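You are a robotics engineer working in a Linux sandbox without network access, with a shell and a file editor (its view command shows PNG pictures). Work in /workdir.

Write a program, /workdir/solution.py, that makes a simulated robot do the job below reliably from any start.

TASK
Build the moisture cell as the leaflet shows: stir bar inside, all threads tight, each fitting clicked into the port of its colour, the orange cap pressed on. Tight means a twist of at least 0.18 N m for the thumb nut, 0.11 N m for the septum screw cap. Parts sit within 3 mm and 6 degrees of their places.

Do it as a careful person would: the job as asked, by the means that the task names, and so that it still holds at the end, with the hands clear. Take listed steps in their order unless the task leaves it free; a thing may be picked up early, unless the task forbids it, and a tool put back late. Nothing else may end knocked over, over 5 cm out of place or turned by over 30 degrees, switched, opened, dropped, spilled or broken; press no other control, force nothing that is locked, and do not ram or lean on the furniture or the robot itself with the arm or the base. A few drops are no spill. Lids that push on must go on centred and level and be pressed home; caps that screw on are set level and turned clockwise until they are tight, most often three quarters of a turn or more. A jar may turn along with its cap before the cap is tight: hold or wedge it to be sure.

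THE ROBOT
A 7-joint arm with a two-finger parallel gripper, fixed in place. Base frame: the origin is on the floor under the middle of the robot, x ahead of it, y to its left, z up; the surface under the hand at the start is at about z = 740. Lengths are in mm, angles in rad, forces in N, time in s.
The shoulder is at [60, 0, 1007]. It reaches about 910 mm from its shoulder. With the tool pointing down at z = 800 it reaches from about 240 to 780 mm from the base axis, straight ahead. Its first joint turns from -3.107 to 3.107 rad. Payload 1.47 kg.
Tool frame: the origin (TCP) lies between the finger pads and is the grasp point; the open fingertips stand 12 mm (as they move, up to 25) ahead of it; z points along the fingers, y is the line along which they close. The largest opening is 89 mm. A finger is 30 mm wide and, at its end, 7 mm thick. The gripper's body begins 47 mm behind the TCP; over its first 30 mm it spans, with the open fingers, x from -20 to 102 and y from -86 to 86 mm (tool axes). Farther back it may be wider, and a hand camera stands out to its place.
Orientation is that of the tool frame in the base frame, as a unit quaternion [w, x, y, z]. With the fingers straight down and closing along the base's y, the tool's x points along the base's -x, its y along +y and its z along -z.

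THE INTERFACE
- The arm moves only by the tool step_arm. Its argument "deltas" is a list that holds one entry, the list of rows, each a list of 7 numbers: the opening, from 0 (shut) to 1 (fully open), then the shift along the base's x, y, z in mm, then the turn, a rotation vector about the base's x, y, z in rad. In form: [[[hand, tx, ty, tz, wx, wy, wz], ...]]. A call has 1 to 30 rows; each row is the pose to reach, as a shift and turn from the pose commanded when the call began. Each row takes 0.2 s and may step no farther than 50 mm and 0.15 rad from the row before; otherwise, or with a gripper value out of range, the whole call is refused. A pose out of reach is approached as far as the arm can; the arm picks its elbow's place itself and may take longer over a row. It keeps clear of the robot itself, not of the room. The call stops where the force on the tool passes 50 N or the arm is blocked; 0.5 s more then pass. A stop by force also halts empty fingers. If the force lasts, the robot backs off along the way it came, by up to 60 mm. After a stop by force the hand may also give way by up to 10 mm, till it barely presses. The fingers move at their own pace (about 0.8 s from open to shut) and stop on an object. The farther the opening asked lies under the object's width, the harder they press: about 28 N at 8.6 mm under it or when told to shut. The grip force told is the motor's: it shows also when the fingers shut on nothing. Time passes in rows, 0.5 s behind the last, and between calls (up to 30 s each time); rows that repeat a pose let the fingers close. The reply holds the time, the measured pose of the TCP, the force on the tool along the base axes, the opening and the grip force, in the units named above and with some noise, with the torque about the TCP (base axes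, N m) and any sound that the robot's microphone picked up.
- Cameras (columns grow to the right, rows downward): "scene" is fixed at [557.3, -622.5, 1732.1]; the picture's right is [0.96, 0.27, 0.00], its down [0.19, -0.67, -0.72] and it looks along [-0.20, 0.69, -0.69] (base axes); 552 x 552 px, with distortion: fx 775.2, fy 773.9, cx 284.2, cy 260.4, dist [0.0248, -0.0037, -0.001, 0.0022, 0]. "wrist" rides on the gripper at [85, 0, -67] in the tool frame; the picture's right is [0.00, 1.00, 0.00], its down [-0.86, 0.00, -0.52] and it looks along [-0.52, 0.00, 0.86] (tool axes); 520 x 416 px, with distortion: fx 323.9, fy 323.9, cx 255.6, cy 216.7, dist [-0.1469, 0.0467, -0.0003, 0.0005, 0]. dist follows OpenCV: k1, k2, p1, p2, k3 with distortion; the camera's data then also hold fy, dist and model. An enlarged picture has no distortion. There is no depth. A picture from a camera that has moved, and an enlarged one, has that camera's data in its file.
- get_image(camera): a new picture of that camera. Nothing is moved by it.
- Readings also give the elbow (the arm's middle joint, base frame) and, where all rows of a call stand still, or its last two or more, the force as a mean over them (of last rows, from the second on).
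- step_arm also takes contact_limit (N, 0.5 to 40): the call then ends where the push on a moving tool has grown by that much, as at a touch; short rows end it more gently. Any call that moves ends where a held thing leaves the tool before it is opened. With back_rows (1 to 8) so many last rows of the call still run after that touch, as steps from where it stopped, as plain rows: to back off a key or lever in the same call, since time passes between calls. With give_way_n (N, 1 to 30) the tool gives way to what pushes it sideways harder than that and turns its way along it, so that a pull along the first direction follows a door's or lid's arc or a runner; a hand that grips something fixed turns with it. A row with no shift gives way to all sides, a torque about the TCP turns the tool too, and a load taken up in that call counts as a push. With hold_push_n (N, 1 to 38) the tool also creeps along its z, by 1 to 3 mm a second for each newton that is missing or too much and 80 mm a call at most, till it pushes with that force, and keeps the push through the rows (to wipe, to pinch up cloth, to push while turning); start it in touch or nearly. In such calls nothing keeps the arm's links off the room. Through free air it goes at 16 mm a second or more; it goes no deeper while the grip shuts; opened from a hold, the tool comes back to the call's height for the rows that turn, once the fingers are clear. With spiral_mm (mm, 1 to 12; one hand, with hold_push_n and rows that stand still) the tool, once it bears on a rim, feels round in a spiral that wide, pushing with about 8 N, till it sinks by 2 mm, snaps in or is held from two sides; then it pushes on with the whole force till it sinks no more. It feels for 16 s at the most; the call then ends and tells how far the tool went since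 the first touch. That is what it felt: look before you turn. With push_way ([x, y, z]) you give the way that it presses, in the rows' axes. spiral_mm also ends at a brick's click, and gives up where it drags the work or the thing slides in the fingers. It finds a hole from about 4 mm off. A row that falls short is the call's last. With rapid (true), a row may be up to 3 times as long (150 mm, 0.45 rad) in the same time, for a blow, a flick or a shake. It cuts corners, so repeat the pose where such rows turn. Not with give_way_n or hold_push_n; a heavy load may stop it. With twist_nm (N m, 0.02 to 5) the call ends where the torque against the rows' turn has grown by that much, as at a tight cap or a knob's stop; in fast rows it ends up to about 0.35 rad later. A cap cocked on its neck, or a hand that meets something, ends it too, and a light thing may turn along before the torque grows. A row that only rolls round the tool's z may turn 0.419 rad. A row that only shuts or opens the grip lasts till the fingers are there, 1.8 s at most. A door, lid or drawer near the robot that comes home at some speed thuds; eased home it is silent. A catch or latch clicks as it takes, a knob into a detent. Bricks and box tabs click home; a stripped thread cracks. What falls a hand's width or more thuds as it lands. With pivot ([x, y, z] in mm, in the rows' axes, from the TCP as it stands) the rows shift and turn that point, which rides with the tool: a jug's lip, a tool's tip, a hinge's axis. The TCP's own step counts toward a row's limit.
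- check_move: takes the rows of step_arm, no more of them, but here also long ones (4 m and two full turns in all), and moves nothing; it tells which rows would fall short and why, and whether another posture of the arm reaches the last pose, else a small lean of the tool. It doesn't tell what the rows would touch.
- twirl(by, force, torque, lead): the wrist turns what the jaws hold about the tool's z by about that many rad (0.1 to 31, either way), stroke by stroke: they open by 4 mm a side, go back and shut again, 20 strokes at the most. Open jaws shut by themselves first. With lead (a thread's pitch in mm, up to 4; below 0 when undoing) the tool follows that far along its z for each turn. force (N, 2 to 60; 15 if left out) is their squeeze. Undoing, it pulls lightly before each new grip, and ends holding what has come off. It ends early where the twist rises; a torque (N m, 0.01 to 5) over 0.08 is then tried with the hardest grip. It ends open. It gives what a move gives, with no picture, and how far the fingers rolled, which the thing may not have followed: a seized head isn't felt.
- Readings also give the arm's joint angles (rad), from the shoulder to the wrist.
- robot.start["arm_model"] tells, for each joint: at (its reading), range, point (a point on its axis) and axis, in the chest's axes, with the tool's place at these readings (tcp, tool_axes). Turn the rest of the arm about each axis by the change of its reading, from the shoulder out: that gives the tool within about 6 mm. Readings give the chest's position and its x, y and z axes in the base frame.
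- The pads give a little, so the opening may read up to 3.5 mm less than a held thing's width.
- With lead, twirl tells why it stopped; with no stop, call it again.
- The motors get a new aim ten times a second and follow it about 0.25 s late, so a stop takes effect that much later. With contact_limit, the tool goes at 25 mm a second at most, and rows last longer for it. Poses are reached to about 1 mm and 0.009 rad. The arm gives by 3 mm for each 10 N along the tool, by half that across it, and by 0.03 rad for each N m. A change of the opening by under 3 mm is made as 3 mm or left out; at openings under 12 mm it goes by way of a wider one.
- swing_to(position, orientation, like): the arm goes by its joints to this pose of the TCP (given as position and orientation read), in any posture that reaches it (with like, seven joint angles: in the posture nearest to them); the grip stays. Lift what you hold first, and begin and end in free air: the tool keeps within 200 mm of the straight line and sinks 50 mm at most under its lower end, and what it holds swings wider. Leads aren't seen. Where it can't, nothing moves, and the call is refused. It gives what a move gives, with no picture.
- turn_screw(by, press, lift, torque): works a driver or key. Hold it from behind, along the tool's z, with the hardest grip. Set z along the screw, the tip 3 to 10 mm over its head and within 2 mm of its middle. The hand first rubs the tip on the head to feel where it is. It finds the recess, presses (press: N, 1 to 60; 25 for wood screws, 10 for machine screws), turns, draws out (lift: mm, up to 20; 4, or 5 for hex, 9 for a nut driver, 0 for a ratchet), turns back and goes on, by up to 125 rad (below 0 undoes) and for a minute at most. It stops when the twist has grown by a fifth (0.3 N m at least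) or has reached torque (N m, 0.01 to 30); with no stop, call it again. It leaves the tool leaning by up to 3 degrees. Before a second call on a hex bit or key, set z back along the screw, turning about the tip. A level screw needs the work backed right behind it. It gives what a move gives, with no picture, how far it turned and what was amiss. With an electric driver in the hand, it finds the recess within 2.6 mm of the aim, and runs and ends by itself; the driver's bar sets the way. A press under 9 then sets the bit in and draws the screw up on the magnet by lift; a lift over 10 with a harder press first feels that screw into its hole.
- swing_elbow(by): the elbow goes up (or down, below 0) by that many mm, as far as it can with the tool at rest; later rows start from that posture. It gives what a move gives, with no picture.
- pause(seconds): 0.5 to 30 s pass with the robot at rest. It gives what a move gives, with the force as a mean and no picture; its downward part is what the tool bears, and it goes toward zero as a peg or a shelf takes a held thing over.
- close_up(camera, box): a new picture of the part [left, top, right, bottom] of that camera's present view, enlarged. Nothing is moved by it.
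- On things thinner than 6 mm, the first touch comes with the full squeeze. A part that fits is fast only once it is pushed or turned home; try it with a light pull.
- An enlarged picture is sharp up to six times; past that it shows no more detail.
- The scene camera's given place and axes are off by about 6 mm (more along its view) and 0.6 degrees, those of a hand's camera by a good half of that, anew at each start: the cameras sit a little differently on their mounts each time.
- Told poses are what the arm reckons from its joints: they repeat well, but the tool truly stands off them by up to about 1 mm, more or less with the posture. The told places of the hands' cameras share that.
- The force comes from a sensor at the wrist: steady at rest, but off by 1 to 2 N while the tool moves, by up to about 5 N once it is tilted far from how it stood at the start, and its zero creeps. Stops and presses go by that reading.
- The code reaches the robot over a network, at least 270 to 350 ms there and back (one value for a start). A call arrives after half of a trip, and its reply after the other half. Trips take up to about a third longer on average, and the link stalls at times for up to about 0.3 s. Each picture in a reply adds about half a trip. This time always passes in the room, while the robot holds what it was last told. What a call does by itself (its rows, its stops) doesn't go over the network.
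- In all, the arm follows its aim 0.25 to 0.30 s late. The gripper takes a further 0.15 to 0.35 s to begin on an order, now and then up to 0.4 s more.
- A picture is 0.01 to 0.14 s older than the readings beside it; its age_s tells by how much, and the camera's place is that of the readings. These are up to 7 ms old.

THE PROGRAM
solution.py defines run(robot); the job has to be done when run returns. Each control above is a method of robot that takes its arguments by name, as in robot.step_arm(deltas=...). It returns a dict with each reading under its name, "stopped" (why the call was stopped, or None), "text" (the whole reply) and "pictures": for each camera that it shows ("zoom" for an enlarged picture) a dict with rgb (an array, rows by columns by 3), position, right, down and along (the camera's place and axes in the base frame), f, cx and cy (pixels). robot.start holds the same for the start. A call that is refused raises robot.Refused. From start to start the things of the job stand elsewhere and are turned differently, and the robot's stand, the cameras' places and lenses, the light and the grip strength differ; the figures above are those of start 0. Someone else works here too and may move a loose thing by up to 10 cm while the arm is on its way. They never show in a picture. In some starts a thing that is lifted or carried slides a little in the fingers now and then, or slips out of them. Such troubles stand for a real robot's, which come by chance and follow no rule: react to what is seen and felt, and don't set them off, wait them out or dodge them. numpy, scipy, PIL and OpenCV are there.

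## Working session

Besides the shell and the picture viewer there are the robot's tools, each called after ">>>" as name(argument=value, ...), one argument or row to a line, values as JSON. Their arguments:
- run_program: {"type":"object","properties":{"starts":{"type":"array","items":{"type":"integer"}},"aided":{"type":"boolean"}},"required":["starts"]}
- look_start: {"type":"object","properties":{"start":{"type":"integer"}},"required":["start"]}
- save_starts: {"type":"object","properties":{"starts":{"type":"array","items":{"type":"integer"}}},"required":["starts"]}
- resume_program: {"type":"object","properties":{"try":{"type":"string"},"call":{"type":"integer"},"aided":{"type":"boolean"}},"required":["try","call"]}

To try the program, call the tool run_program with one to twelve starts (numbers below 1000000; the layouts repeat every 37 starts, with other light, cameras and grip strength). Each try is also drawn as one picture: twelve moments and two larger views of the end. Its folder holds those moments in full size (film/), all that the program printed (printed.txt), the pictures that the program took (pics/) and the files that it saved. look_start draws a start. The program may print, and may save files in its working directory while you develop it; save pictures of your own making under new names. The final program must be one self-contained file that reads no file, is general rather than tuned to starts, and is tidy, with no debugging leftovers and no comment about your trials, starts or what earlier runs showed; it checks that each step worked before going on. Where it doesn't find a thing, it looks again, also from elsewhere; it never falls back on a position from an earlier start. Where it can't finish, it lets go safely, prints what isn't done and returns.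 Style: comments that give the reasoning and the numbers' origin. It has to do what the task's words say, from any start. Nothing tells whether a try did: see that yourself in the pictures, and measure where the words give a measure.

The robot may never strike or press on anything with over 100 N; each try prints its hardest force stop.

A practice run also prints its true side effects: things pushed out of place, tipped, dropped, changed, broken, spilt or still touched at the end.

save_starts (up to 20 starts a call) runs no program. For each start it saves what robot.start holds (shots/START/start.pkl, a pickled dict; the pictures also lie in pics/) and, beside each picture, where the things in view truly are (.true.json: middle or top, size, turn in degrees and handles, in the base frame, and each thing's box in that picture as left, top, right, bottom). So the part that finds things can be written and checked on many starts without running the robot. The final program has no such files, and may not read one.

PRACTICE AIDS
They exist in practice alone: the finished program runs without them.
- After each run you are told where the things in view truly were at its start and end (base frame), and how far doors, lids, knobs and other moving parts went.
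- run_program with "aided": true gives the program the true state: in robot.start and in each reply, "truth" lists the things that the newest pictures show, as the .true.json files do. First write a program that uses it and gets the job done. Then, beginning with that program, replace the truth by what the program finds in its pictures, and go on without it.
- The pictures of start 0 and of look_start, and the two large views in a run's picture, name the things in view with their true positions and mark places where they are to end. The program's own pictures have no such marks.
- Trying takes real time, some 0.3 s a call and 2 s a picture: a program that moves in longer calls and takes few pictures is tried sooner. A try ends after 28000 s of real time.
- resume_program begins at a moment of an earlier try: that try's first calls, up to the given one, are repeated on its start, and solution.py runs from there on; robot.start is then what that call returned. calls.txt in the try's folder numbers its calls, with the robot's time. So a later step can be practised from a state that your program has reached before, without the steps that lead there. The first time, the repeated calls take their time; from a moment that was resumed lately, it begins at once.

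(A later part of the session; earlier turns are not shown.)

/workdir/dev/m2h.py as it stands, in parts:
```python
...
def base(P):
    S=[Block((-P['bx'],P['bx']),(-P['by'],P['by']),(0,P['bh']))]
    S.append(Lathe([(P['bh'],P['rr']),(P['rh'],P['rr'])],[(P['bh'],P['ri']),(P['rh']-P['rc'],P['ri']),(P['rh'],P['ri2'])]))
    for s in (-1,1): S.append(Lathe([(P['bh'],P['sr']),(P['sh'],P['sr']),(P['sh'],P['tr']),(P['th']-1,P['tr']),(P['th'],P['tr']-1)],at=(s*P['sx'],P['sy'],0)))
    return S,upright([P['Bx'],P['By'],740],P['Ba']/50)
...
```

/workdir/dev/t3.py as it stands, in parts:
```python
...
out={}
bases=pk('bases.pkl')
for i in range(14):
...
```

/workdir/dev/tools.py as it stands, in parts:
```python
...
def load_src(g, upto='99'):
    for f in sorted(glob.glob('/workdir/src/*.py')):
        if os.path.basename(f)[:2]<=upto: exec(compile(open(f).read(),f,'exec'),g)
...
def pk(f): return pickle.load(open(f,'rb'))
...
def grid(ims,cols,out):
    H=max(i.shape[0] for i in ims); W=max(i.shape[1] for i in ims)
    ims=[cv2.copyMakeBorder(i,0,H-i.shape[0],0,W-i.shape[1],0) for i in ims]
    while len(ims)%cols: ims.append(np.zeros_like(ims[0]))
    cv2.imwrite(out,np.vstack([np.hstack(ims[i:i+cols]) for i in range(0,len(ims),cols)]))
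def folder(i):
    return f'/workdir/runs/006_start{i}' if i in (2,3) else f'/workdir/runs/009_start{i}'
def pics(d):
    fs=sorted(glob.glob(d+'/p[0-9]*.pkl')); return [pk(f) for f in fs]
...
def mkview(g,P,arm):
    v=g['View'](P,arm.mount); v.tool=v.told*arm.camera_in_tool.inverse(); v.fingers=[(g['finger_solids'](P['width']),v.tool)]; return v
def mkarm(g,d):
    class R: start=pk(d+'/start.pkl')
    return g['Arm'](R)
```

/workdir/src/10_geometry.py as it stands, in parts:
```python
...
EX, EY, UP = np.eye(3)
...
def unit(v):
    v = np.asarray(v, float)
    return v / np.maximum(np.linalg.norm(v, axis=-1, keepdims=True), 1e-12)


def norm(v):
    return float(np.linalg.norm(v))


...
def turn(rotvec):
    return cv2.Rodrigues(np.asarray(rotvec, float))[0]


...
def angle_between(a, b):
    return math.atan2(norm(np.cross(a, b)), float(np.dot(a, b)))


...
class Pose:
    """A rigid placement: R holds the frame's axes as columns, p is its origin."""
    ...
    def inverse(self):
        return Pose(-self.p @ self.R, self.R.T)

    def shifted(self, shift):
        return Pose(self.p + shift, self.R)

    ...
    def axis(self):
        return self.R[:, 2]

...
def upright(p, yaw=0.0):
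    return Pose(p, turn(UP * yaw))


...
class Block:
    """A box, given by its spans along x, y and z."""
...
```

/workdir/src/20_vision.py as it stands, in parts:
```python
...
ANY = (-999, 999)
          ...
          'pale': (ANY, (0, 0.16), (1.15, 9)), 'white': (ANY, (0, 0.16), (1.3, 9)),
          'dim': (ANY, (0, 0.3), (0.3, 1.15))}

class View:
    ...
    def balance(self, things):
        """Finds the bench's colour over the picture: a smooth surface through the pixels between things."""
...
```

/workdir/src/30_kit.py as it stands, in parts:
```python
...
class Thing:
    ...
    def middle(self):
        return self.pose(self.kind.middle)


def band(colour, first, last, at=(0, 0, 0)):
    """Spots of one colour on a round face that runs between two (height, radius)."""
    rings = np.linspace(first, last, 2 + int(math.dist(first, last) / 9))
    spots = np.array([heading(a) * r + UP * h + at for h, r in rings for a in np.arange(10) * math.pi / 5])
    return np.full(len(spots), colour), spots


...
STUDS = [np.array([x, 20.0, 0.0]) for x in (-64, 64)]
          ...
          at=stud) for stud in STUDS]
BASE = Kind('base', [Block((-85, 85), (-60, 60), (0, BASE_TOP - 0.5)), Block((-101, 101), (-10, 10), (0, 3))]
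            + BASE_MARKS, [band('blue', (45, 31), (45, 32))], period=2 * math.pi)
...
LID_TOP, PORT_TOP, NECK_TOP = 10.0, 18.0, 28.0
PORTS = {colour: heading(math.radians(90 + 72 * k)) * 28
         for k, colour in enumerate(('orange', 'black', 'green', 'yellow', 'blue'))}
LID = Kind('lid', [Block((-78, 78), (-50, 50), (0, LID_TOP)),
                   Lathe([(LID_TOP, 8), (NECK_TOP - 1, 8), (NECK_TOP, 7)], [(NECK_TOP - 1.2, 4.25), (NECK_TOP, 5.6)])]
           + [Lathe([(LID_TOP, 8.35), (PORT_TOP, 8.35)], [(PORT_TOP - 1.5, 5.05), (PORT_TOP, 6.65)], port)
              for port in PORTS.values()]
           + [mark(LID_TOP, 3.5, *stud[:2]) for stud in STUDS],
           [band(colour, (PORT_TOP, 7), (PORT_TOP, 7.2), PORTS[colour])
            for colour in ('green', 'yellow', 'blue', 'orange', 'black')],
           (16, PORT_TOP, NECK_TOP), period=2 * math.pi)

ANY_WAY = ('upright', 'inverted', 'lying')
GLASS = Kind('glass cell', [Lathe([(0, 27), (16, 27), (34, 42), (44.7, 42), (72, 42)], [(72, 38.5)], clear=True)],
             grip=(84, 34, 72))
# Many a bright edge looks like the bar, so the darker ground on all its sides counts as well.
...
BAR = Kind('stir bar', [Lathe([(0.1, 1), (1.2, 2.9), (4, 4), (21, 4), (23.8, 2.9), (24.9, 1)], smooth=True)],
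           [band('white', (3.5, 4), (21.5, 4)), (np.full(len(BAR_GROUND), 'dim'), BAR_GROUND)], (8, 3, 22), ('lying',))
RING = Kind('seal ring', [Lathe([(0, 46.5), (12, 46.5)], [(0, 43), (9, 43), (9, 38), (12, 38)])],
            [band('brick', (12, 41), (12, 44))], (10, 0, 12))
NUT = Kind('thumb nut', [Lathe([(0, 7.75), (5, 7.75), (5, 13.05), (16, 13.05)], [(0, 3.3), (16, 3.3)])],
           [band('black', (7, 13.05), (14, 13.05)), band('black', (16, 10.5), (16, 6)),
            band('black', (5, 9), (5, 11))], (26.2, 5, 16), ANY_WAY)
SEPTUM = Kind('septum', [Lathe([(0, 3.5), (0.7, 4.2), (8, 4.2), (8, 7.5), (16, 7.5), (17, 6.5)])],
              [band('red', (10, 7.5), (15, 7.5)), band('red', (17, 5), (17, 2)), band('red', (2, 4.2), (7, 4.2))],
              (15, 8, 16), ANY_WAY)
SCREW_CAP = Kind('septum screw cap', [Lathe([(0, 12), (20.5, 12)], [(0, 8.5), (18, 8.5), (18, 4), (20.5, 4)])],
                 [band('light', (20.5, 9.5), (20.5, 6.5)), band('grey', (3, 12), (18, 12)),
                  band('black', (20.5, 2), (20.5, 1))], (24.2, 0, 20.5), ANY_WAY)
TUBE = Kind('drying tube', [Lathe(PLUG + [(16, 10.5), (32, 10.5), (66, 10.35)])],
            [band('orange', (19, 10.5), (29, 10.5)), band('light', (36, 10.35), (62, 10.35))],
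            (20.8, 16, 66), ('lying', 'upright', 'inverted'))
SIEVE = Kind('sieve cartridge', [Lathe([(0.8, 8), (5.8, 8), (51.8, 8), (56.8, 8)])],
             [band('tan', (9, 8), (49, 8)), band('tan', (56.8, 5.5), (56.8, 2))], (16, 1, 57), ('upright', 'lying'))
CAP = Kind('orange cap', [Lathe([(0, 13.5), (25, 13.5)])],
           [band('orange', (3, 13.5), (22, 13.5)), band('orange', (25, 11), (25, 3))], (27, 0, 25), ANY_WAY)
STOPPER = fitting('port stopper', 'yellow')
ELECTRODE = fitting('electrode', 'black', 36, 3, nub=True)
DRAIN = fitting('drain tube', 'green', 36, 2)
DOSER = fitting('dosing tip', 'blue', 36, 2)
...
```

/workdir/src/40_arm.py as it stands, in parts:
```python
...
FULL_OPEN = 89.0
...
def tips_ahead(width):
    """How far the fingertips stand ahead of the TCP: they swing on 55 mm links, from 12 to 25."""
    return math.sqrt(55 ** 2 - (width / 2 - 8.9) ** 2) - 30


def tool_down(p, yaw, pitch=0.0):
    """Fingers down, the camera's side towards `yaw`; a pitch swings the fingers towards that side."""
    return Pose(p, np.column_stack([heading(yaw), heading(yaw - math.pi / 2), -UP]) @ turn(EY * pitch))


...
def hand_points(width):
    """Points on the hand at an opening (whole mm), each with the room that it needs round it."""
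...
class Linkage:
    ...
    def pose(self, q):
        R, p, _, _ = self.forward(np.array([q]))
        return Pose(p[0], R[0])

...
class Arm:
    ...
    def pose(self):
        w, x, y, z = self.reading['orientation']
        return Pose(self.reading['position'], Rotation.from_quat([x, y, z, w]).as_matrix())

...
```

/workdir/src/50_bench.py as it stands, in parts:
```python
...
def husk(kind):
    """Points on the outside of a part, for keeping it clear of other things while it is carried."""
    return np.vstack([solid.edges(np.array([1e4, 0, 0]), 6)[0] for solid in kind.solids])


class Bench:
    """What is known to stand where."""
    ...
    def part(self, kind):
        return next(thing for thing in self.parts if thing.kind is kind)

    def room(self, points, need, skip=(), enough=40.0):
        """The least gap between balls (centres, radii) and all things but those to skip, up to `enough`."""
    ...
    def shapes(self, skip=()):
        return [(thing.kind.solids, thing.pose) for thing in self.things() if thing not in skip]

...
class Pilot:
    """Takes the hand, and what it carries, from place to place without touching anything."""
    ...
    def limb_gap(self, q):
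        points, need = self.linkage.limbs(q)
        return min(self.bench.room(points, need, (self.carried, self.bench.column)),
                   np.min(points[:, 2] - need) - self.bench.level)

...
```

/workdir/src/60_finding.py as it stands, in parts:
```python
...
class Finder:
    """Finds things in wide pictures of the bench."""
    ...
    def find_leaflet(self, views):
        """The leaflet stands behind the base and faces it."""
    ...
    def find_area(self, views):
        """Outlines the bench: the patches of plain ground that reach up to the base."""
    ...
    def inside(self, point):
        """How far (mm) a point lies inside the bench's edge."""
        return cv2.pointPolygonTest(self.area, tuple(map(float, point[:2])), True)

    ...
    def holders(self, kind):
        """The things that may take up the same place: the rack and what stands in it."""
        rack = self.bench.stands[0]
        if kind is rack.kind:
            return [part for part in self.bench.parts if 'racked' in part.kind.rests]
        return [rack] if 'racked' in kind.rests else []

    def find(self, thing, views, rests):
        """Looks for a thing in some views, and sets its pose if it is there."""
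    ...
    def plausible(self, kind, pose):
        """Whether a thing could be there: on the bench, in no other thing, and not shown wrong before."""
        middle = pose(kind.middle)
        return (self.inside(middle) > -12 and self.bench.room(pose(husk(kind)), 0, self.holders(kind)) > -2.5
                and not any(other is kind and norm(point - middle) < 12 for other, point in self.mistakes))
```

View /workdir/v/b.png

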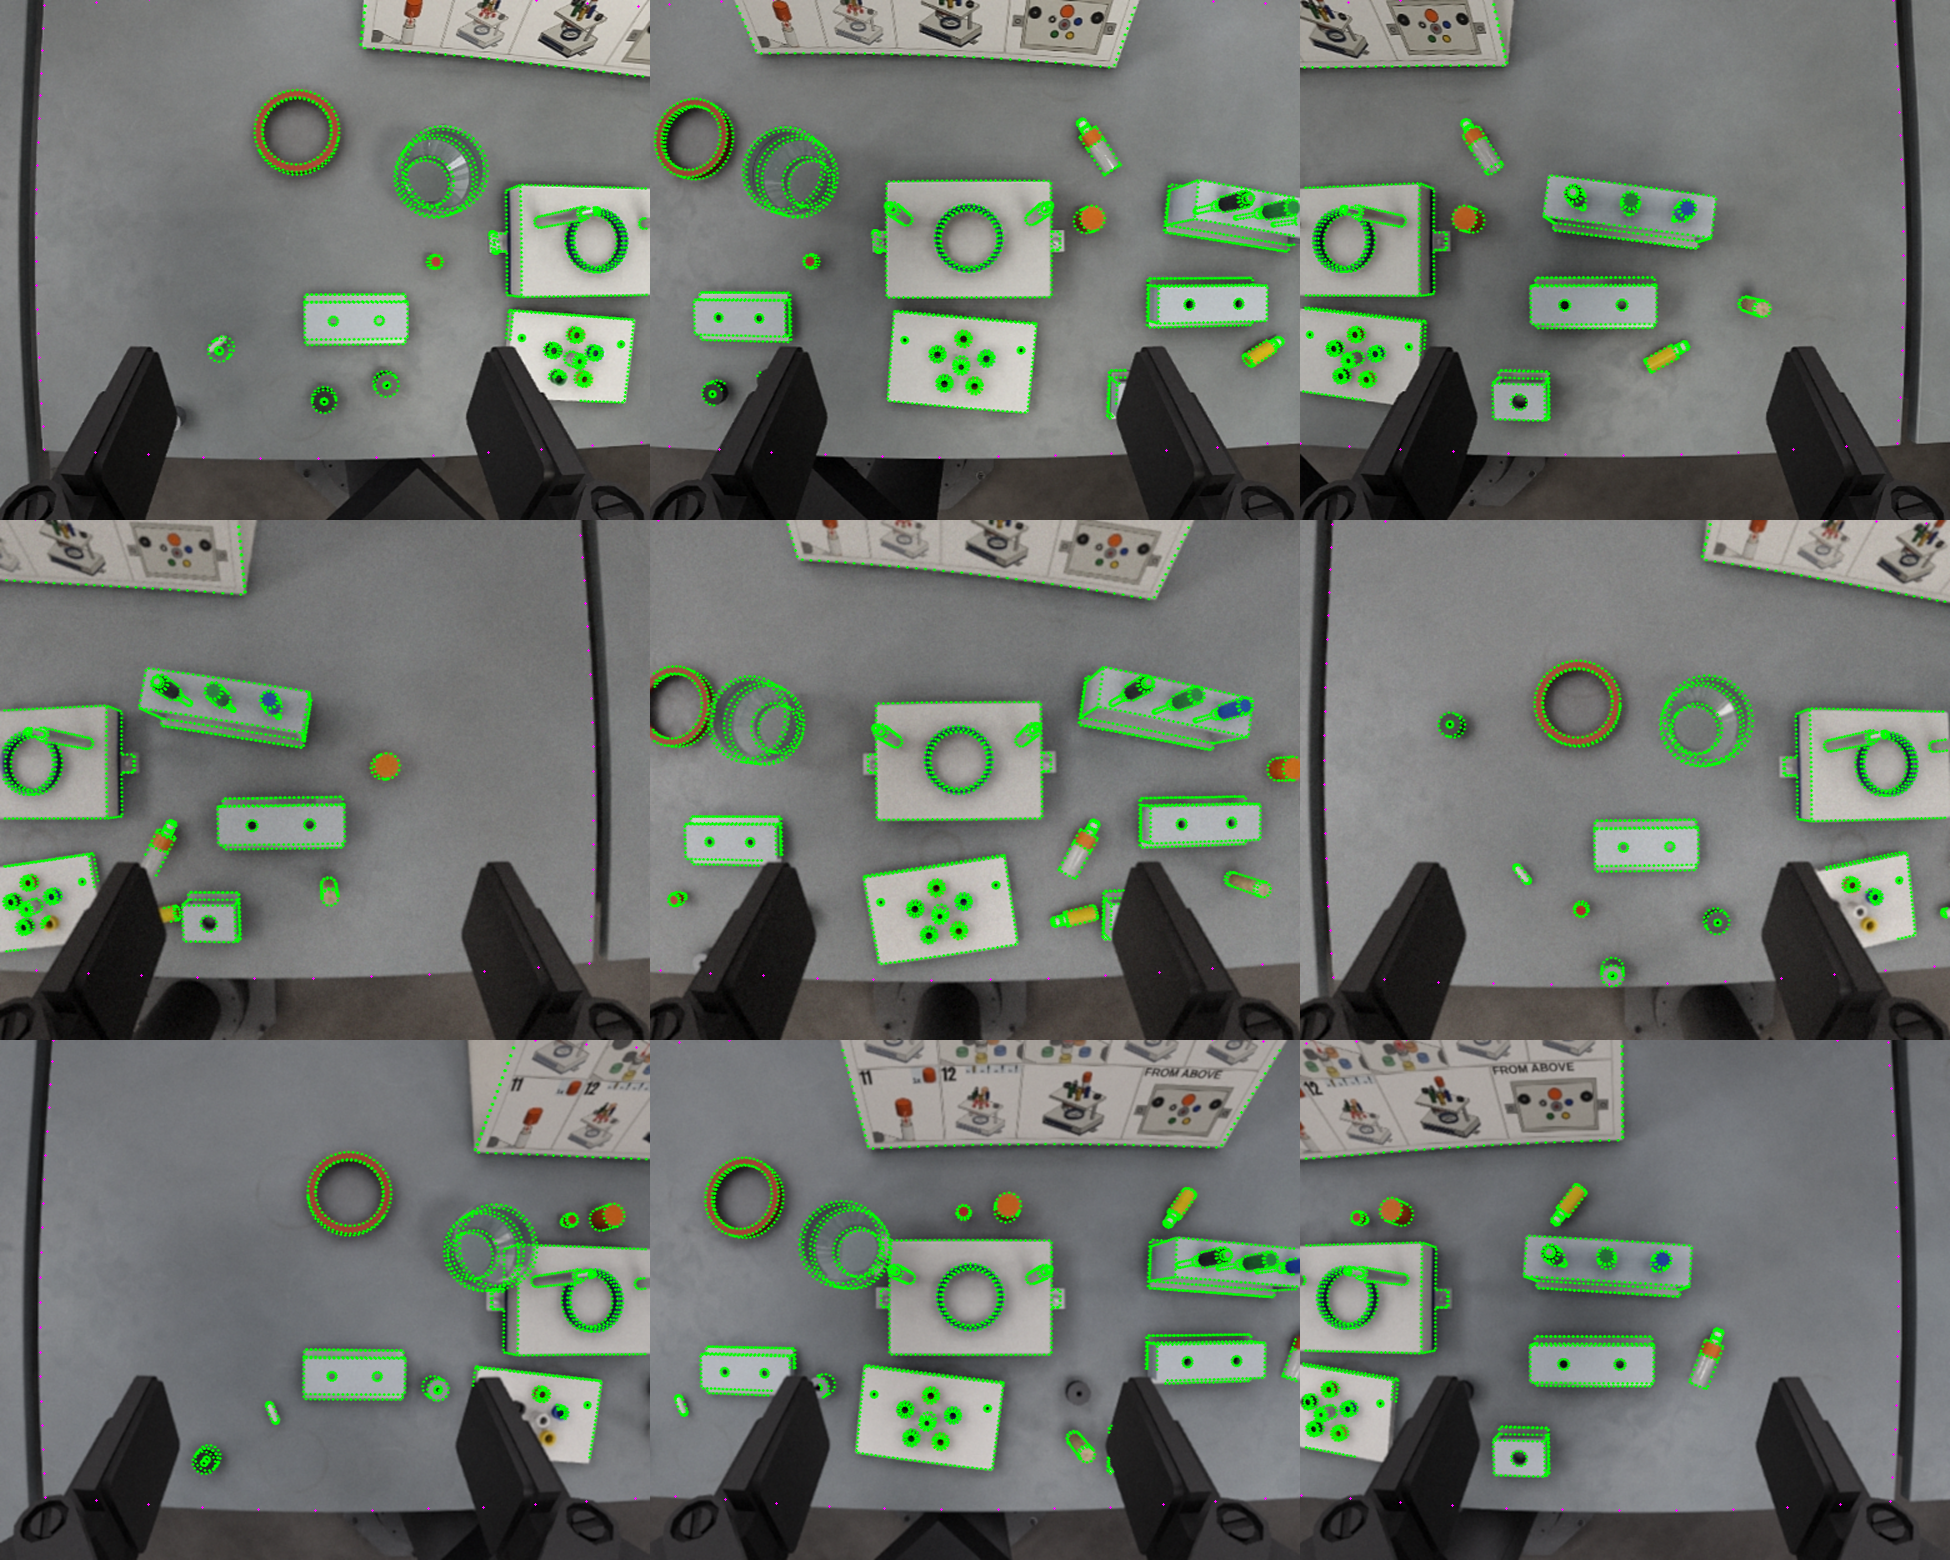

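```bash
cd /workdir && python - <<'E'
s=open('src/30_kit.py').read()
s=s.replace("Block((-101, 101), (-10, 10), (0, 3))]","Block((-101, 101), (-10, 10), (0, 3))]")
s=s.replace("[band('black', (7, 13.05), (14, 13.05)), band('black', (16, 10.5), (16, 6)),","[band('dark', (16, 10.5), (16, 6)), band('black', (7, 13.05), (14, 13.05)),")
s=s.replace("band('black', (5, 9), (5, 11))]","band('dark', (5, 9), (5, 11))]")
open('src/30_kit.py','w').write(s)
s=open('src/20_vision.py').read()
s=s.replace("""'dim': (ANY, (0, 0.3), (0.3, 1.15))}""","""'dim': (ANY, (0, 0.3), (0.3, 1.15)), 'dark': (ANY, (0, 0.4), (0, 0.9))}""")
open('src/20_vision.py','w').write(s)
s=open('src/60_finding.py').read()
s=s.replace('''        middle = pose(kind.middle)
        return (self.inside(middle) > -12 and self.bench.room(pose(husk(kind)), 0, self.holders(kind)) > -2.5
''','''        middle, skip = pose(kind.middle), self.holders(kind)
        return (self.inside(middle) > -12 and self.bench.room(pose(husk(kind)), 0, skip) > -2.5
                and self.bench.room(middle[None], 0, skip) > 2.5
''')
open('src/60_finding.py','w').write(s)
E
cd dev; (python t6.py 10 13 6 > /tmp/a.txt ;) &  (sleep 1; python t6.py 8 9 > /tmp/b.txt); wait; cat /tmp/a.txt /tmp/b.txt | cut -c 280-; python - <<'E'
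import json
T=json.load(open('/workdir/shots/0/pics/000_scene.true.json'))
for k,v in T.items():
    if k!='things': print(k,str(v)[:1500])
for t in T['things']: print({k:v for k,v in t.items() if k!='box'})
E
ls ../runs/003_start0 ../runs/004_start0 ../v
```

```text
!! stirbar 0.00/-1!!! 
tirbar 0.53/1 
irbar 0.46/1 
 stirbar 0.45/1 
irbar 0.54/1 
time_s 0.0
{'name': 'glass cell', 'centre': [275.0, 526.0, 776.0], 'size': [84.0, 84.0, 72.0], 'yaw': 127.0, 'tilt': 0, 'foot_top_z': [740.0, 812.0]}
{'name': 'cell stir bar', 'centre': [179.0, 551.0, 744.0], 'size': [8.0, 8.0, 25.0], 'yaw': -128.0, 'tilt': 90, 'foot_top_z': [738.0, 750.0]}
{'name': 'seal ring', 'centre': [132.0, 706.0, 746.0], 'size': [93.0, 93.0, 12.0], 'yaw': -159.0, 'tilt': 0, 'foot_top_z': [740.0, 752.0]}
{'name': 'cell lid', 'centre': [218.0, 284.0, 754.0], 'size': [156.0, 100.0, 28.0], 'yaw': -63.0, 'tilt': 0, 'foot_top_z': [740.0, 768.0]}
{'name': 'septum', 'centre': [116.0, 377.0, 748.0], 'size': [15.0, 15.0, 17.0], 'yaw': -105.0, 'tilt': 0, 'foot_top_z': [740.0, 757.0]}
{'name': 'sieve cartridge', 'centre': [505.0, 352.0, 769.0], 'size': [16.0, 16.0, 58.0], 'yaw': -48.0, 'tilt': 0, 'foot_top_z': [740.0, 798.0]}
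{'name': 'thumb nut', 'centre': [340.0, 176.0, 748.0], 'size': [26.0, 26.0, 16.0], 'yaw': 20.0, 'tilt': 0, 'foot_top_z': [740.0, 756.0]}
{'name': 'thumb nut', 'centre': [244.0, 425.0, 748.0], 'size': [26.0, 26.0, 16.0], 'yaw': -157.0, 'tilt': 0, 'foot_top_z': [740.0, 756.0]}
{'name': 'septum screw cap', 'centre': [36.0, 594.0, 750.0], 'size': [24.0, 24.0, 20.0], 'yaw': 139.0, 'tilt': 0, 'foot_top_z': [740.0, 761.0]}
{'name': 'platinum electrode', 'centre': [589.0, 323.0, 798.0], 'size': [16.0, 16.0, 92.0], 'yaw': -58.0, 'tilt': 0, 'foot_top_z': [752.0, 844.0]}
{'name': 'dosing tip', 'centre': [642.0, 238.0, 795.0], 'size': [16.0, 16.0, 86.0], 'yaw': -58.0, 'tilt': 0, 'foot_top_z': [752.0, 838.0]}
{'name': 'drain tube', 'centre': [615.0, 280.0, 795.0], 'size': [16.0, 16.0, 86.0], 'yaw': -58.0, 'tilt': 0, 'foot_top_z': [752.0, 838.0]}
{'name': 'port stopper', 'centre': [358.0, 251.0, 748.0], 'size': [16.0, 16.0, 50.0], 'yaw': -73.0, 'tilt': 90, 'foot_top_z': [740.0, 756.0]}
{'name': 'drying tube', 'centre': [493.0, -2.0, 750.0], 'size': [21.0, 21.0, 66.0], 'yaw': 42.0, 'tilt': 90, 'foot_top_z': [740.0, 761.0]}
{'name': 'drying tube cap', 'centre': [419.0, 204.0, 753.0], 'size': [27.0, 27.0, 25.0], 'yaw': 132.0, 'tilt': 0, 'foot_top_z': [740.0, 765.0]}
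{'name': 'septum stand', 'centre': [129.0, 497.0, 747.0], 'size': [112.0, 56.0, 14.0], 'yaw': -45.0, 'tilt': 0, 'foot_top_z': [740.0, 754.0]}
../runs/003_start0:
base.pkl
base.png
basez.pkl
basez.png
calls.txt
cell_lid.pkl
cell_lid.png
cell_stir_bar.pkl
cell_stir_bar.png
closed16.pkl
closed16.png
drain_tube.pkl
drain_tube.png
drying_tube.pkl
drying_tube.png
drying_tube_cap.pkl
drying_tube_cap.png
film
film.png
glass_cell.pkl
glass_cell.png
grip0.pkl
grip0.png
grip1.pkl
grip1.png
grip2.pkl
grip2.png
grip3.pkl
grip3.png
grip4.pkl
grip4.png
grip5.pkl
grip5.png
pics
port_stopper.pkl
port_stopper.png
printed.txt
seal_ring.pkl
seal_ring.png
septum.pkl
septum.png
septum_screw_cap.pkl
septum_screw_cap.png
sieve_cartridge.pkl
sieve_cartridge.png
solution.py
thumb_nut.pkl
thumb_nut.png

../runs/004_start0:
b0.pkl
b0.png
b1.pkl
b1.png
b2.pkl
b2.png
b3.pkl
b3.png
b4.pkl
b4.png
b5.pkl
b5.png
b6.pkl
b6.png
b7.pkl
b7.png
br0.pkl
br0.png
br1.pkl
br1.png
br2.pkl
br2.png
br3.pkl
br3.png
br4.pkl
br4.png
br5.pkl
br5.png
br6.pkl
br6.png
br7.pkl
br7.png
calls.txt
drain_tube.pkl
drain_tube.png
drying_tube_cap.pkl
drying_tube_cap.png
film
film.png
glass_cell.pkl
glass_cell.png
l0.pkl
l0.png
l1.pkl
l1.png
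l2.pkl
l2.png
l3.pkl
l3.png
l4.pkl
l4.png
log.txt
lp0.pkl
lp0.png
lp1.pkl
lp1.png
lp2.pkl
lp2.png
lp3.pkl
lp3.png
lp4.pkl
lp4.png
pics
printed.txt
septum.pkl
septum.png
septum_screw_cap.pkl
septum_screw_cap.png
sieve_cartridge.pkl
sieve_cartridge.png
solution.py
thumb_nut.pkl
thumb_nut.png

../v:
a.png
b.png
c.png
leaf.png
sc0.png
sc12.png
sc18.png
sc6.png
```

```bash
cd /workdir && python - <<'E'
import cv2,numpy as np,sys
sys.path.insert(0,'dev')
from tools import grid
ims=[cv2.imread(f) for f in ['runs/003_start0/glass_cell.png','runs/004_start0/glass_cell.png','runs/003_start0/seal_ring.png','runs/003_start0/drying_tube.png','runs/004_start0/sieve_cartridge.png','runs/003_start0/closed16.png']]
ims=[cv2.resize(i,(520,416)) for i in ims]
grid(ims,3,'v/a.png')
E
```

```text
(no output)
```

View /workdir/v/a.png

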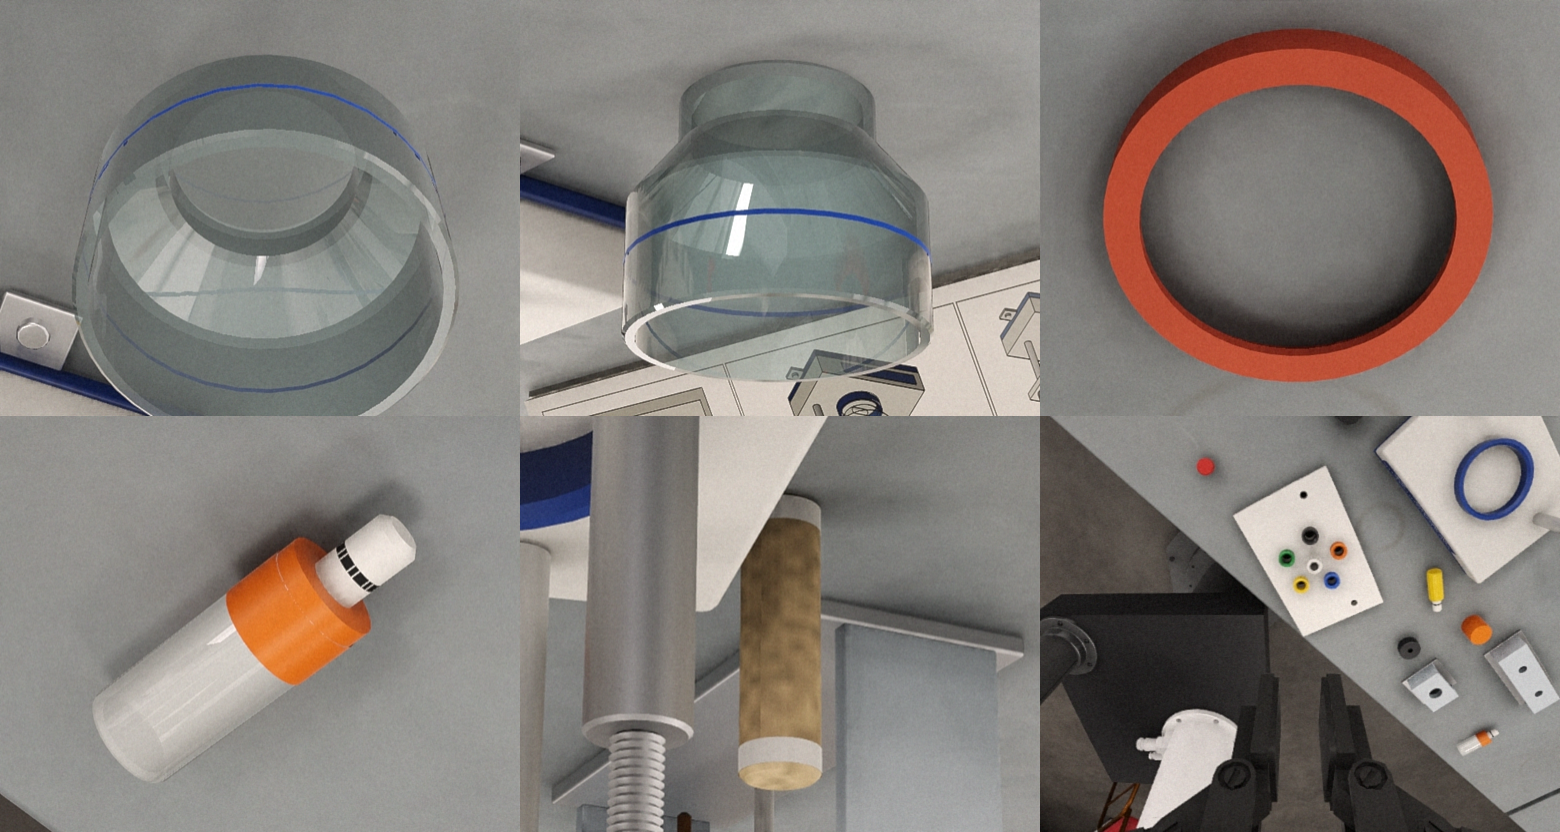

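```bash
cd /workdir && cat > src/70_grasps.py <<'E'


# ---------------------------------------------------------------- choosing a grasp

SPINS = np.arange(24) * math.pi / 12
STEEPEST = 1.2  # the greatest lean of the tool (rad) at which the hand's body still clears the bench
RING_WALL = 40.7  # a flat pad bridges 3 mm of the ring's inside, so the jaws' middle lies on this radius


def lies(pose):
    return abs(pose.axis[2]) < 0.7


def spun(kind, pose):
    """Poses that can't be told from this one; a lying part's have their y level, for the jaws to close along."""
    if kind.period:
        return [pose]
    if not lies(pose):
        return [pose * upright((0, 0, 0), spin) for spin in SPINS]
    level = unit(np.cross(UP, pose.axis))
    poses = [Pose(pose.p, np.column_stack([np.cross(y, pose.axis), y, pose.axis])) for y in (level, -level)]
    return poses + [p * Pose(2 * kind.middle, turn(EY * math.pi)) for p in poses if kind in (BAR, SIEVE)]


class Hold:
    """A way to take a part: the tool's pose in the part's frame, and the width between the pads."""

    def __init__(self, tool, width, cost):
        self.tool, self.width, self.cost = tool, width, cost

    @property
    def coaxial(self):
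        return self.tool.axis[2] < -0.999 and norm(self.tool.p[:2]) < 0.5


def pinches(kind, ends):
    """Holds across a part's axis that suit the poses at both ends of a move, the best first.

    Each is given by the tool's tilt against that axis and by the place of the fingertips' middle."""
    width, low, high = kind.grip
    stretch = np.outer(np.arange(low + 0.5, high), UP)
    tips = np.array([(side, 0, h) for side in range(-15, 16) for h in np.arange(low - 12, high + 12)], float)
    holds = []
    for tilt in np.arange(-16, 16) * math.pi / 16:
        R = tool_down((0, 0, 0), 0, tilt).R
        fits, cost = np.ones(len(tips), bool), 0.0
        for pose in ends:
            down = EX * np.sign(tilt) if lies(pose) else -UP * np.sign(pose.axis[2])
            # The lower corner of the fingertips stays 1.2 mm off the bench, or off what the part goes into.
            floor = kind.radius if lies(pose) else -low if down[2] < 0 else kind.height
            lean = angle_between(R[:, 2], down) if down.any() else math.pi
            fits &= (tips @ down + 14 * abs(R[:, 0] @ down) <= floor - 1.2) & (lean < STEEPEST)
            cost += 0.8 * lean ** 2 + 0.5 * (lean > 0.1)
        across, _, ahead = np.moveaxis((stretch - tips[fits, None]) @ R, -1, 0)
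        # The pads' flat is 26 wide and 36 long; the longer their line of touch, the surer the hold.
        touch = (np.abs(across) < 13) & (ahead < 0) & (ahead > -36)
        length = np.maximum(touch.sum(1), 0.1)
        cost = cost + 14 / length + 0.07 * np.abs((across * touch).sum(1) / length) + 0.01 * (ahead < -25).sum(1)
        taken = set()
        for tip, price in sorted(zip(tips[fits][length >= 4], cost[length >= 4]), key=lambda pair: pair[1]):
            cell = round(tip[0] / 4), tip[2] // 4
            if cell not in taken:
                taken.add(cell)
                holds.append(Hold(Pose(tip - R[:, 2] * tips_ahead(width), R), width, price))
    if kind is RING:
        holds = [Hold(hold.tool.shifted(EY * y), width, hold.cost) for hold in holds for y in (RING_WALL, -RING_WALL)
                 if abs(hold.tool(UP * tips_ahead(width))[0]) < 9]
    if kind is LID:
        holds = [Hold(upright((0, 0, 0), spin) * hold.tool, width, hold.cost) for hold in holds for spin in SPINS]
    return sorted(holds, key=lambda hold: hold.cost)


class Approach:
    """The hand at one end of a move: the part's pose as it is spun for that, the posture and the opening."""

    def __init__(self, pose=None, posture=None, opening=0.0, cost=math.inf):
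        self.pose, self.posture, self.opening, self.cost = pose, posture, opening, cost


class Planner:
    """Finds holds and approaches that the arm reaches with the hand clear of everything else."""

    def __init__(self, pilot):
        self.pilot, self.bench, self.linkage = pilot, pilot.bench, pilot.linkage

    def tightness(self, tool, opening, skip):
        """The price of coming straight down to a pose with an opening: infinite if the hand would touch."""
        points, need = hand_points(round(opening))
        points = tool(points)
        if np.min(points[:, 2] - need) < self.bench.level - 0.5 or self.bench.room(points, need, skip, 1) < 0:
            return math.inf
        # What lies just under the fingertips does no harm, so the room is judged from 4 mm higher on.
        gap = min(self.bench.room(points + UP * lift, need, skip, 5) for lift in (4, 20, 45))
        return 0.12 * (5 - gap) ** 2 if gap > 0 else math.inf

    def approach(self, poses, hold, skip, spares, budget=12.0):
        """The cheapest way to have a hold on one of some poses; spares are the gaps beside each pad to try."""
        best = Approach(cost=budget)
        poses = [pose for pose in poses if (pose * hold.tool).axis[2] < -math.cos(STEEPEST + 0.1)]
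        if poses:
            postures, awkward = self.linkage.inverse([pose * hold.tool for pose in poses])
            for k, spare in itertools.product(np.argsort(awkward), spares):
                cost, opening = awkward[k] + 0.2 * (spares[0] - spare), min(hold.width + 2 * spare, FULL_OPEN)
                if cost < best.cost - 0.05:
                    cost += self.tightness(poses[k] * hold.tool, opening, skip)
                    if cost < best.cost and self.pilot.limb_gap(postures[k]) > 0:
                        best = Approach(poses[k], postures[k], opening, cost)
        return best if best.pose else Approach()

    def placing(self, thing, goal, hold, hosts, budget=12.0):
        return self.approach(spun(thing.kind, goal), hold, (thing, *hosts), (5, 3.2), budget)

    def plan(self, thing, goal, hosts=(), holds=None, budget=12.0):
        """A hold, and the approach to take it, with which a thing can be put at a goal; None if there is none."""
        best = None
        for hold in holds or pinches(thing.kind, (thing.pose, goal)):
            if hold.cost > budget - 0.15:
                break
            taking = self.approach(spun(thing.kind, thing.pose), hold, (thing,), (7, 5, 3.5), budget - hold.cost)
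            cost = hold.cost + taking.cost
            if cost < budget:
                cost += self.placing(thing, goal, hold, hosts, budget - cost).cost
            if cost < budget:
                best, budget = (hold, taking, cost), cost
        return best
E
python - <<'E'
s=open('/workdir/src/30_kit.py').read()
s=s.replace("(16, PORT_TOP, NECK_TOP), period","(16, PORT_TOP - 0.2, NECK_TOP - 1), period")
s=s.replace("grip=(84, 34, 72))","grip=(84, 42.8, 72))")
s=s.replace("(10, 0, 12))","(11.6, 4.8, 12))")
s=s.replace("(26.2, 5, 16), ANY_WAY)","(26.2, 6.8, 16), ANY_WAY)")
s=s.replace("(24.2, 0, 20.5), ANY_WAY)","(24.2, 3.8, 20.5), ANY_WAY)")
s=s.replace("(27, 0, 25), ANY_WAY)","(27, 3.8, 25), ANY_WAY)")
open('/workdir/src/30_kit.py','w').write(s)
E
cat > dev/t8.py <<'E'
# offline planning on true layouts
from tools import *
load_src(globals())
bases=pk('bases.pkl'); cal=pk('cal.pkl')
def world(i):
    arm=mkarm(globals(),folder(i)); arm.mount=Pose(*cal[i][:2]); bench=Bench(arm.linkage.shoulder); bench.base.pose=Pose(*cal[i][2:])
    f=f'/tmp/world{i}.pkl'
    every=[bench.leaflet]+bench.stands+bench.parts
    if not os.path.exists(f):
        views=[mkview(globals(),p,arm) for p in pics(folder(i))[:3]]
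        F=Finder(bench); F.find_leaflet(views)
        for v in views: v.balance(bench.shapes())
        F.find_area(views)
        for th in bench.parts[:10]+bench.stands+bench.parts[10:]:
            F.find(th,views,th.kind.rests[:2] if th.kind is SIEVE else th.kind.rests[:1])
        pickle.dump([None if t.pose is None else (t.pose.p,t.pose.R) for t in every],open(f,'wb'))
    for t,p in zip(every,pk(f)): t.pose=p and Pose(*p)
    return arm,bench
if __name__=='__main__':
  for i in map(int,sys.argv[1:]):
    arm,bench=world(i); P=Planner(Pilot(arm,bench)); B=bench.base.pose; L=B*upright([0,0,110]); part=bench.part
    nuts=[t for t in bench.parts if t.kind is NUT]
    port=lambda c,h:L*upright(PORTS[c]+UP*h)
    seq=[(part(GLASS),B*upright([0,0,35]),()),(part(BAR),B*Pose([-12.5,0,35+4+26],turn(EY*math.pi/2)),(part(GLASS),)),(part(RING),B*upright([0,0,98]),(part(GLASS),)),(part(LID),L,()),
      (nuts[0],L*upright(STUDS[0]+UP*10),()),(nuts[1],L*upright(STUDS[1]+UP*10),()),(part(SEPTUM),L*upright([0,0,20]),()),(part(SCREW_CAP),L*upright([0,0,19]),()),
      (part(TUBE),port('orange',2),()),(part(SIEVE),port('orange',20),()),(part(CAP),port('orange',55),()),(part(STOPPER),port('yellow',2),()),(part(DOSER),port('blue',-34),()),(part(ELECTRODE),port('black',-34),()),(part(DRAIN),port('green',-34),())]
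    s=f'{i}: '
    for th,goal,hosts in seq:
        if th.pose is None: continue
        t=time.time(); r=P.plan(th,goal,hosts)
        if r:
            h,a,c=r; tip=h.tool(UP*tips_ahead(h.width)); tilt=math.atan2(h.tool.axis@h.tool.R[:,0].dot(np.diag([1,1,0]))/max(1e-9,norm(h.tool.R[:2,0])),-h.tool.axis[2])
            s+=f'{th.kind.name[:3]}{th.kind.name[-3:]} {c:.1f}'+('' if h.coaxial else f'(t{tilt:.1f} x{tip[0]:.0f})')+f'h{tip[2]:.0f} '
        else: s+=f'{th.kind.name} NONE!!! '
        if time.time()-t>5: s+=f'[{time.time()-t:.0f}s] '
        th.pose=goal
    print(s,flush=True)
E
cd dev; (python t8.py 0 1 2 3 4 5 6 > /tmp/a.txt 2>&1 &  python t8.py 7 8 9 10 11 12 13 > /tmp/b.txt 2>&1; wait); cat /tmp/a.txt /tmp/b.txt
```

```text
Still running in the background as job /tmp/bash_jobs.1000/a27d2508beff (pid 2537).
```

```bash
cat /tmp/a.txt /tmp/b.txt
```

```text
0: glaell 0.5h45 stibar 0.8(t-1.6 x-2)h12 seaing 2.8(t0.0 x0)h7 lidlid 2.1h20 thunut 2.2h9 thunut 2.0h9 septum 2.3h10 sepcap 0.9h6 dryube 4.1(t-1.0 x-1)h44 siedge 1.6h48 [18s] oracap 0.7h6 port stopper NONE!!! dostip 2.7h76 [22s] eleode 1.5(t0.0 x11)h60 draube 1.9(t0.0 x11)h68 [8s] 
1: glaell 1.8(t0.2 x2)h47 stibar 0.8(t-1.6 x-2)h12 seaing 2.8(t0.0 x0)h7 lidlid 2.0h20 thunut 2.0h9 thunut 3.6(t-0.2 x-3)h11 septum 4.0(t-0.2 x-8)h12 sepcap 0.9h6 dryube 4.0(t-1.0 x-1)h44 siedge 1.6h48 [15s] oracap 0.7h6 port stopper NONE!!! dostip 2.7h76 [21s] eleode 1.5(t0.0 x-11)h60 draube 1.9(t0.0 x-11)h68 [8s] 
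2: glaell 0.5h45 stibar 1.3(t-1.6 x-2)h7 seaing 5.0(t-0.2 x-8)h9 lidlid 2.1h20 thunut 2.0h9 thunut 2.0h9 septum 2.3h10 sepcap 0.9h6 drying tube NONE!!! siedge 2.8(t-0.2 x-1)h48 [70s] oracap 0.7h6 port stopper NONE!!! dostip 2.7h76 [21s] eleode 1.5(t0.0 x-11)h60 draube 1.9(t0.0 x-11)h68 [7s] 
3: glaell 0.5h45 stibar 0.8(t-1.6 x-2)h12 seaing 3.3(t0.0 x0)h7 lidlid 2.0h20 thunut 4.3(t-0.6 x-10)h16 thunut 2.0h9 septum 2.3h10 sepcap 0.9h6 dryube 3.5(t-0.8 x1)h48 siedge 1.6h48 [15s] oracap 1.4h6 porper 6.1(t1.2 x-3)h31 dostip 3.0(t0.0 x-6)h76 [27s] eleode 1.5(t0.0 x-11)h60 draube 1.9(t0.0 x-11)h68 [7s] 
4: glaell 0.5h45 stibar 0.8(t-1.6 x-2)h12 seaing 2.8(t0.0 x0)h7 lidlid 2.0h20 thunut 2.0h9 thunut 2.0h9 septum 2.3h10 sepcap 0.9h6 drying tube NONE!!! siedge 1.6h48 [15s] oracap 0.7h6 port stopper NONE!!! dostip 3.6(t0.4 x-3)h72 [41s] eleode 1.5(t0.0 x11)h60 draube 1.9(t0.0 x-11)h68 [7s] 
5: glaell 0.5h45 stibar 0.8(t-1.6 x-2)h12 seaing 2.8(t0.0 x0)h7 lidlid 2.0h20 thunut 2.0h9 thunut 3.6(t-0.2 x-3)h11 septum 2.3h10 sepcap 0.9h6 dryube 3.2(t1.2 x3)h52 sieve cartridge NONE!!! oracap 0.7h6 port stopper NONE!!! dostip 2.7h76 [21s] eleode 1.5(t0.0 x11)h60 draube 1.9(t0.0 x-11)h68 [7s] 
6: glaell 0.8h45 stibar 1.5(t-1.6 x-2)h12 seaing 2.8(t0.0 x0)h7 lidlid 2.0h20 thunut 4.0(t-0.4 x-11)h14 thunut 4.0(t0.2 x3)h11 septum 4.7(t-0.6 x-10)h17 sepcap 0.9h6 dryube 4.8(t-1.0 x-1)h52 siedge 1.6h48 [15s] oracap 0.7h6 port stopper NONE!!! dostip 2.7h76 [20s] eleode 1.5(t0.0 x11)h60 draube 1.9(t0.0 x11)h68 [8s] 
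7: glaell 0.5h45 stibar 0.8(t-1.6 x-2)h12 seaing 2.8(t0.0 x0)h7 lidlid 2.0h20 thunut 2.0h9 thunut 2.0h9 septum 4.0(t-0.2 x-8)h12 sepcap 2.8(t-0.2 x-3)h13 [8s] drying tube NONE!!! siedge 2.7(t0.0 x-6)h48 [76s] oracap 0.8h6 porper 3.9(t-0.6 x5)h32 dostip 3.6(t0.4 x-3)h72 [43s] eleode 1.5(t0.0 x11)h60 draube 1.9(t0.0 x-11)h68 [7s] 
8: glaell 0.5h45 stibar 0.8(t-1.6 x-2)h12 seaing 4.7(t-0.2 x-8)h9 lidlid 2.0h20 thunut 2.0h9 thunut 2.0h9 septum 2.3h10 sepcap 0.9h6 dryube 3.1(t1.2 x3)h52 siedge 1.6h48 [16s] oracap 0.7h6 porper 3.8(t-1.2 x-1)h31 dostip 2.7h76 [21s] eleode 1.5(t0.0 x-11)h60 draube 1.9(t0.0 x-11)h68 [7s] 
9: glaell 0.5h45 stibar 0.8(t-1.6 x-2)h12 seaing 2.8(t0.0 x0)h7 lidlid 2.0h20 thunut 2.0h9 thunut 2.0h9 septum 2.3h10 sepcap 0.9h6 drying tube NONE!!! siedge 1.6h48 [16s] oracap 0.7h6 porper 3.5(t1.2 x1)h31 dostip 3.6(t0.4 x-3)h72 [40s] eleode 1.8(t0.0 x-11)h60 [5s] draube 2.4(t0.0 x-11)h68 [12s] 
10: glaell 0.5h45 seaing 2.8(t0.0 x0)h7 lidlid 2.0h20 thunut 2.0h9 thunut 2.0h9 septum 2.3h10 sepcap 0.9h6 dryube 3.3(t-1.2 x-3)h52 siedge 1.7h48 [15s] oracap 2.1(t-0.2 x-2)h8 porper 3.9(t-1.2 x-1)h31 dostip 2.9(t0.0 x-6)h76 [26s] eleode 1.5(t0.0 x11)h60 draube 1.9(t0.0 x-11)h68 [7s] 
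11: glaell 0.5h45 stibar 0.8(t-1.6 x-2)h12 seaing 2.8(t0.0 x0)h7 lidlid 2.0h20 thunut 2.0h9 thunut 2.0h9 septum 2.3h10 sepcap 0.9h6 drying tube NONE!!! siedge 1.6h48 [16s] oracap 0.7h6 porper 3.7(t1.2 x1)h31 dostip 2.7h76 [20s] eleode 1.5(t0.0 x11)h60 draube 1.9(t0.0 x11)h68 [7s] 
12: glaell 0.5h45 stibar 0.8(t-1.6 x-2)h12 seaing 6.8(t1.0 x7)h18 lidlid 2.0h20 thunut 2.0h9 thunut 2.0h9 septum NONE!!! [5s] sepcap 0.9h6 dryube 6.3(t1.2 x3)h44 siedge 1.6h48 [16s] oracap 0.7h6 porper 3.5(t1.2 x1)h31 dostip 3.6(t0.4 x-3)h72 [25s] eleode 2.4(t0.2 x-6)h60 [11s] draube 3.2(t0.4 x-6)h64 [25s] 
```

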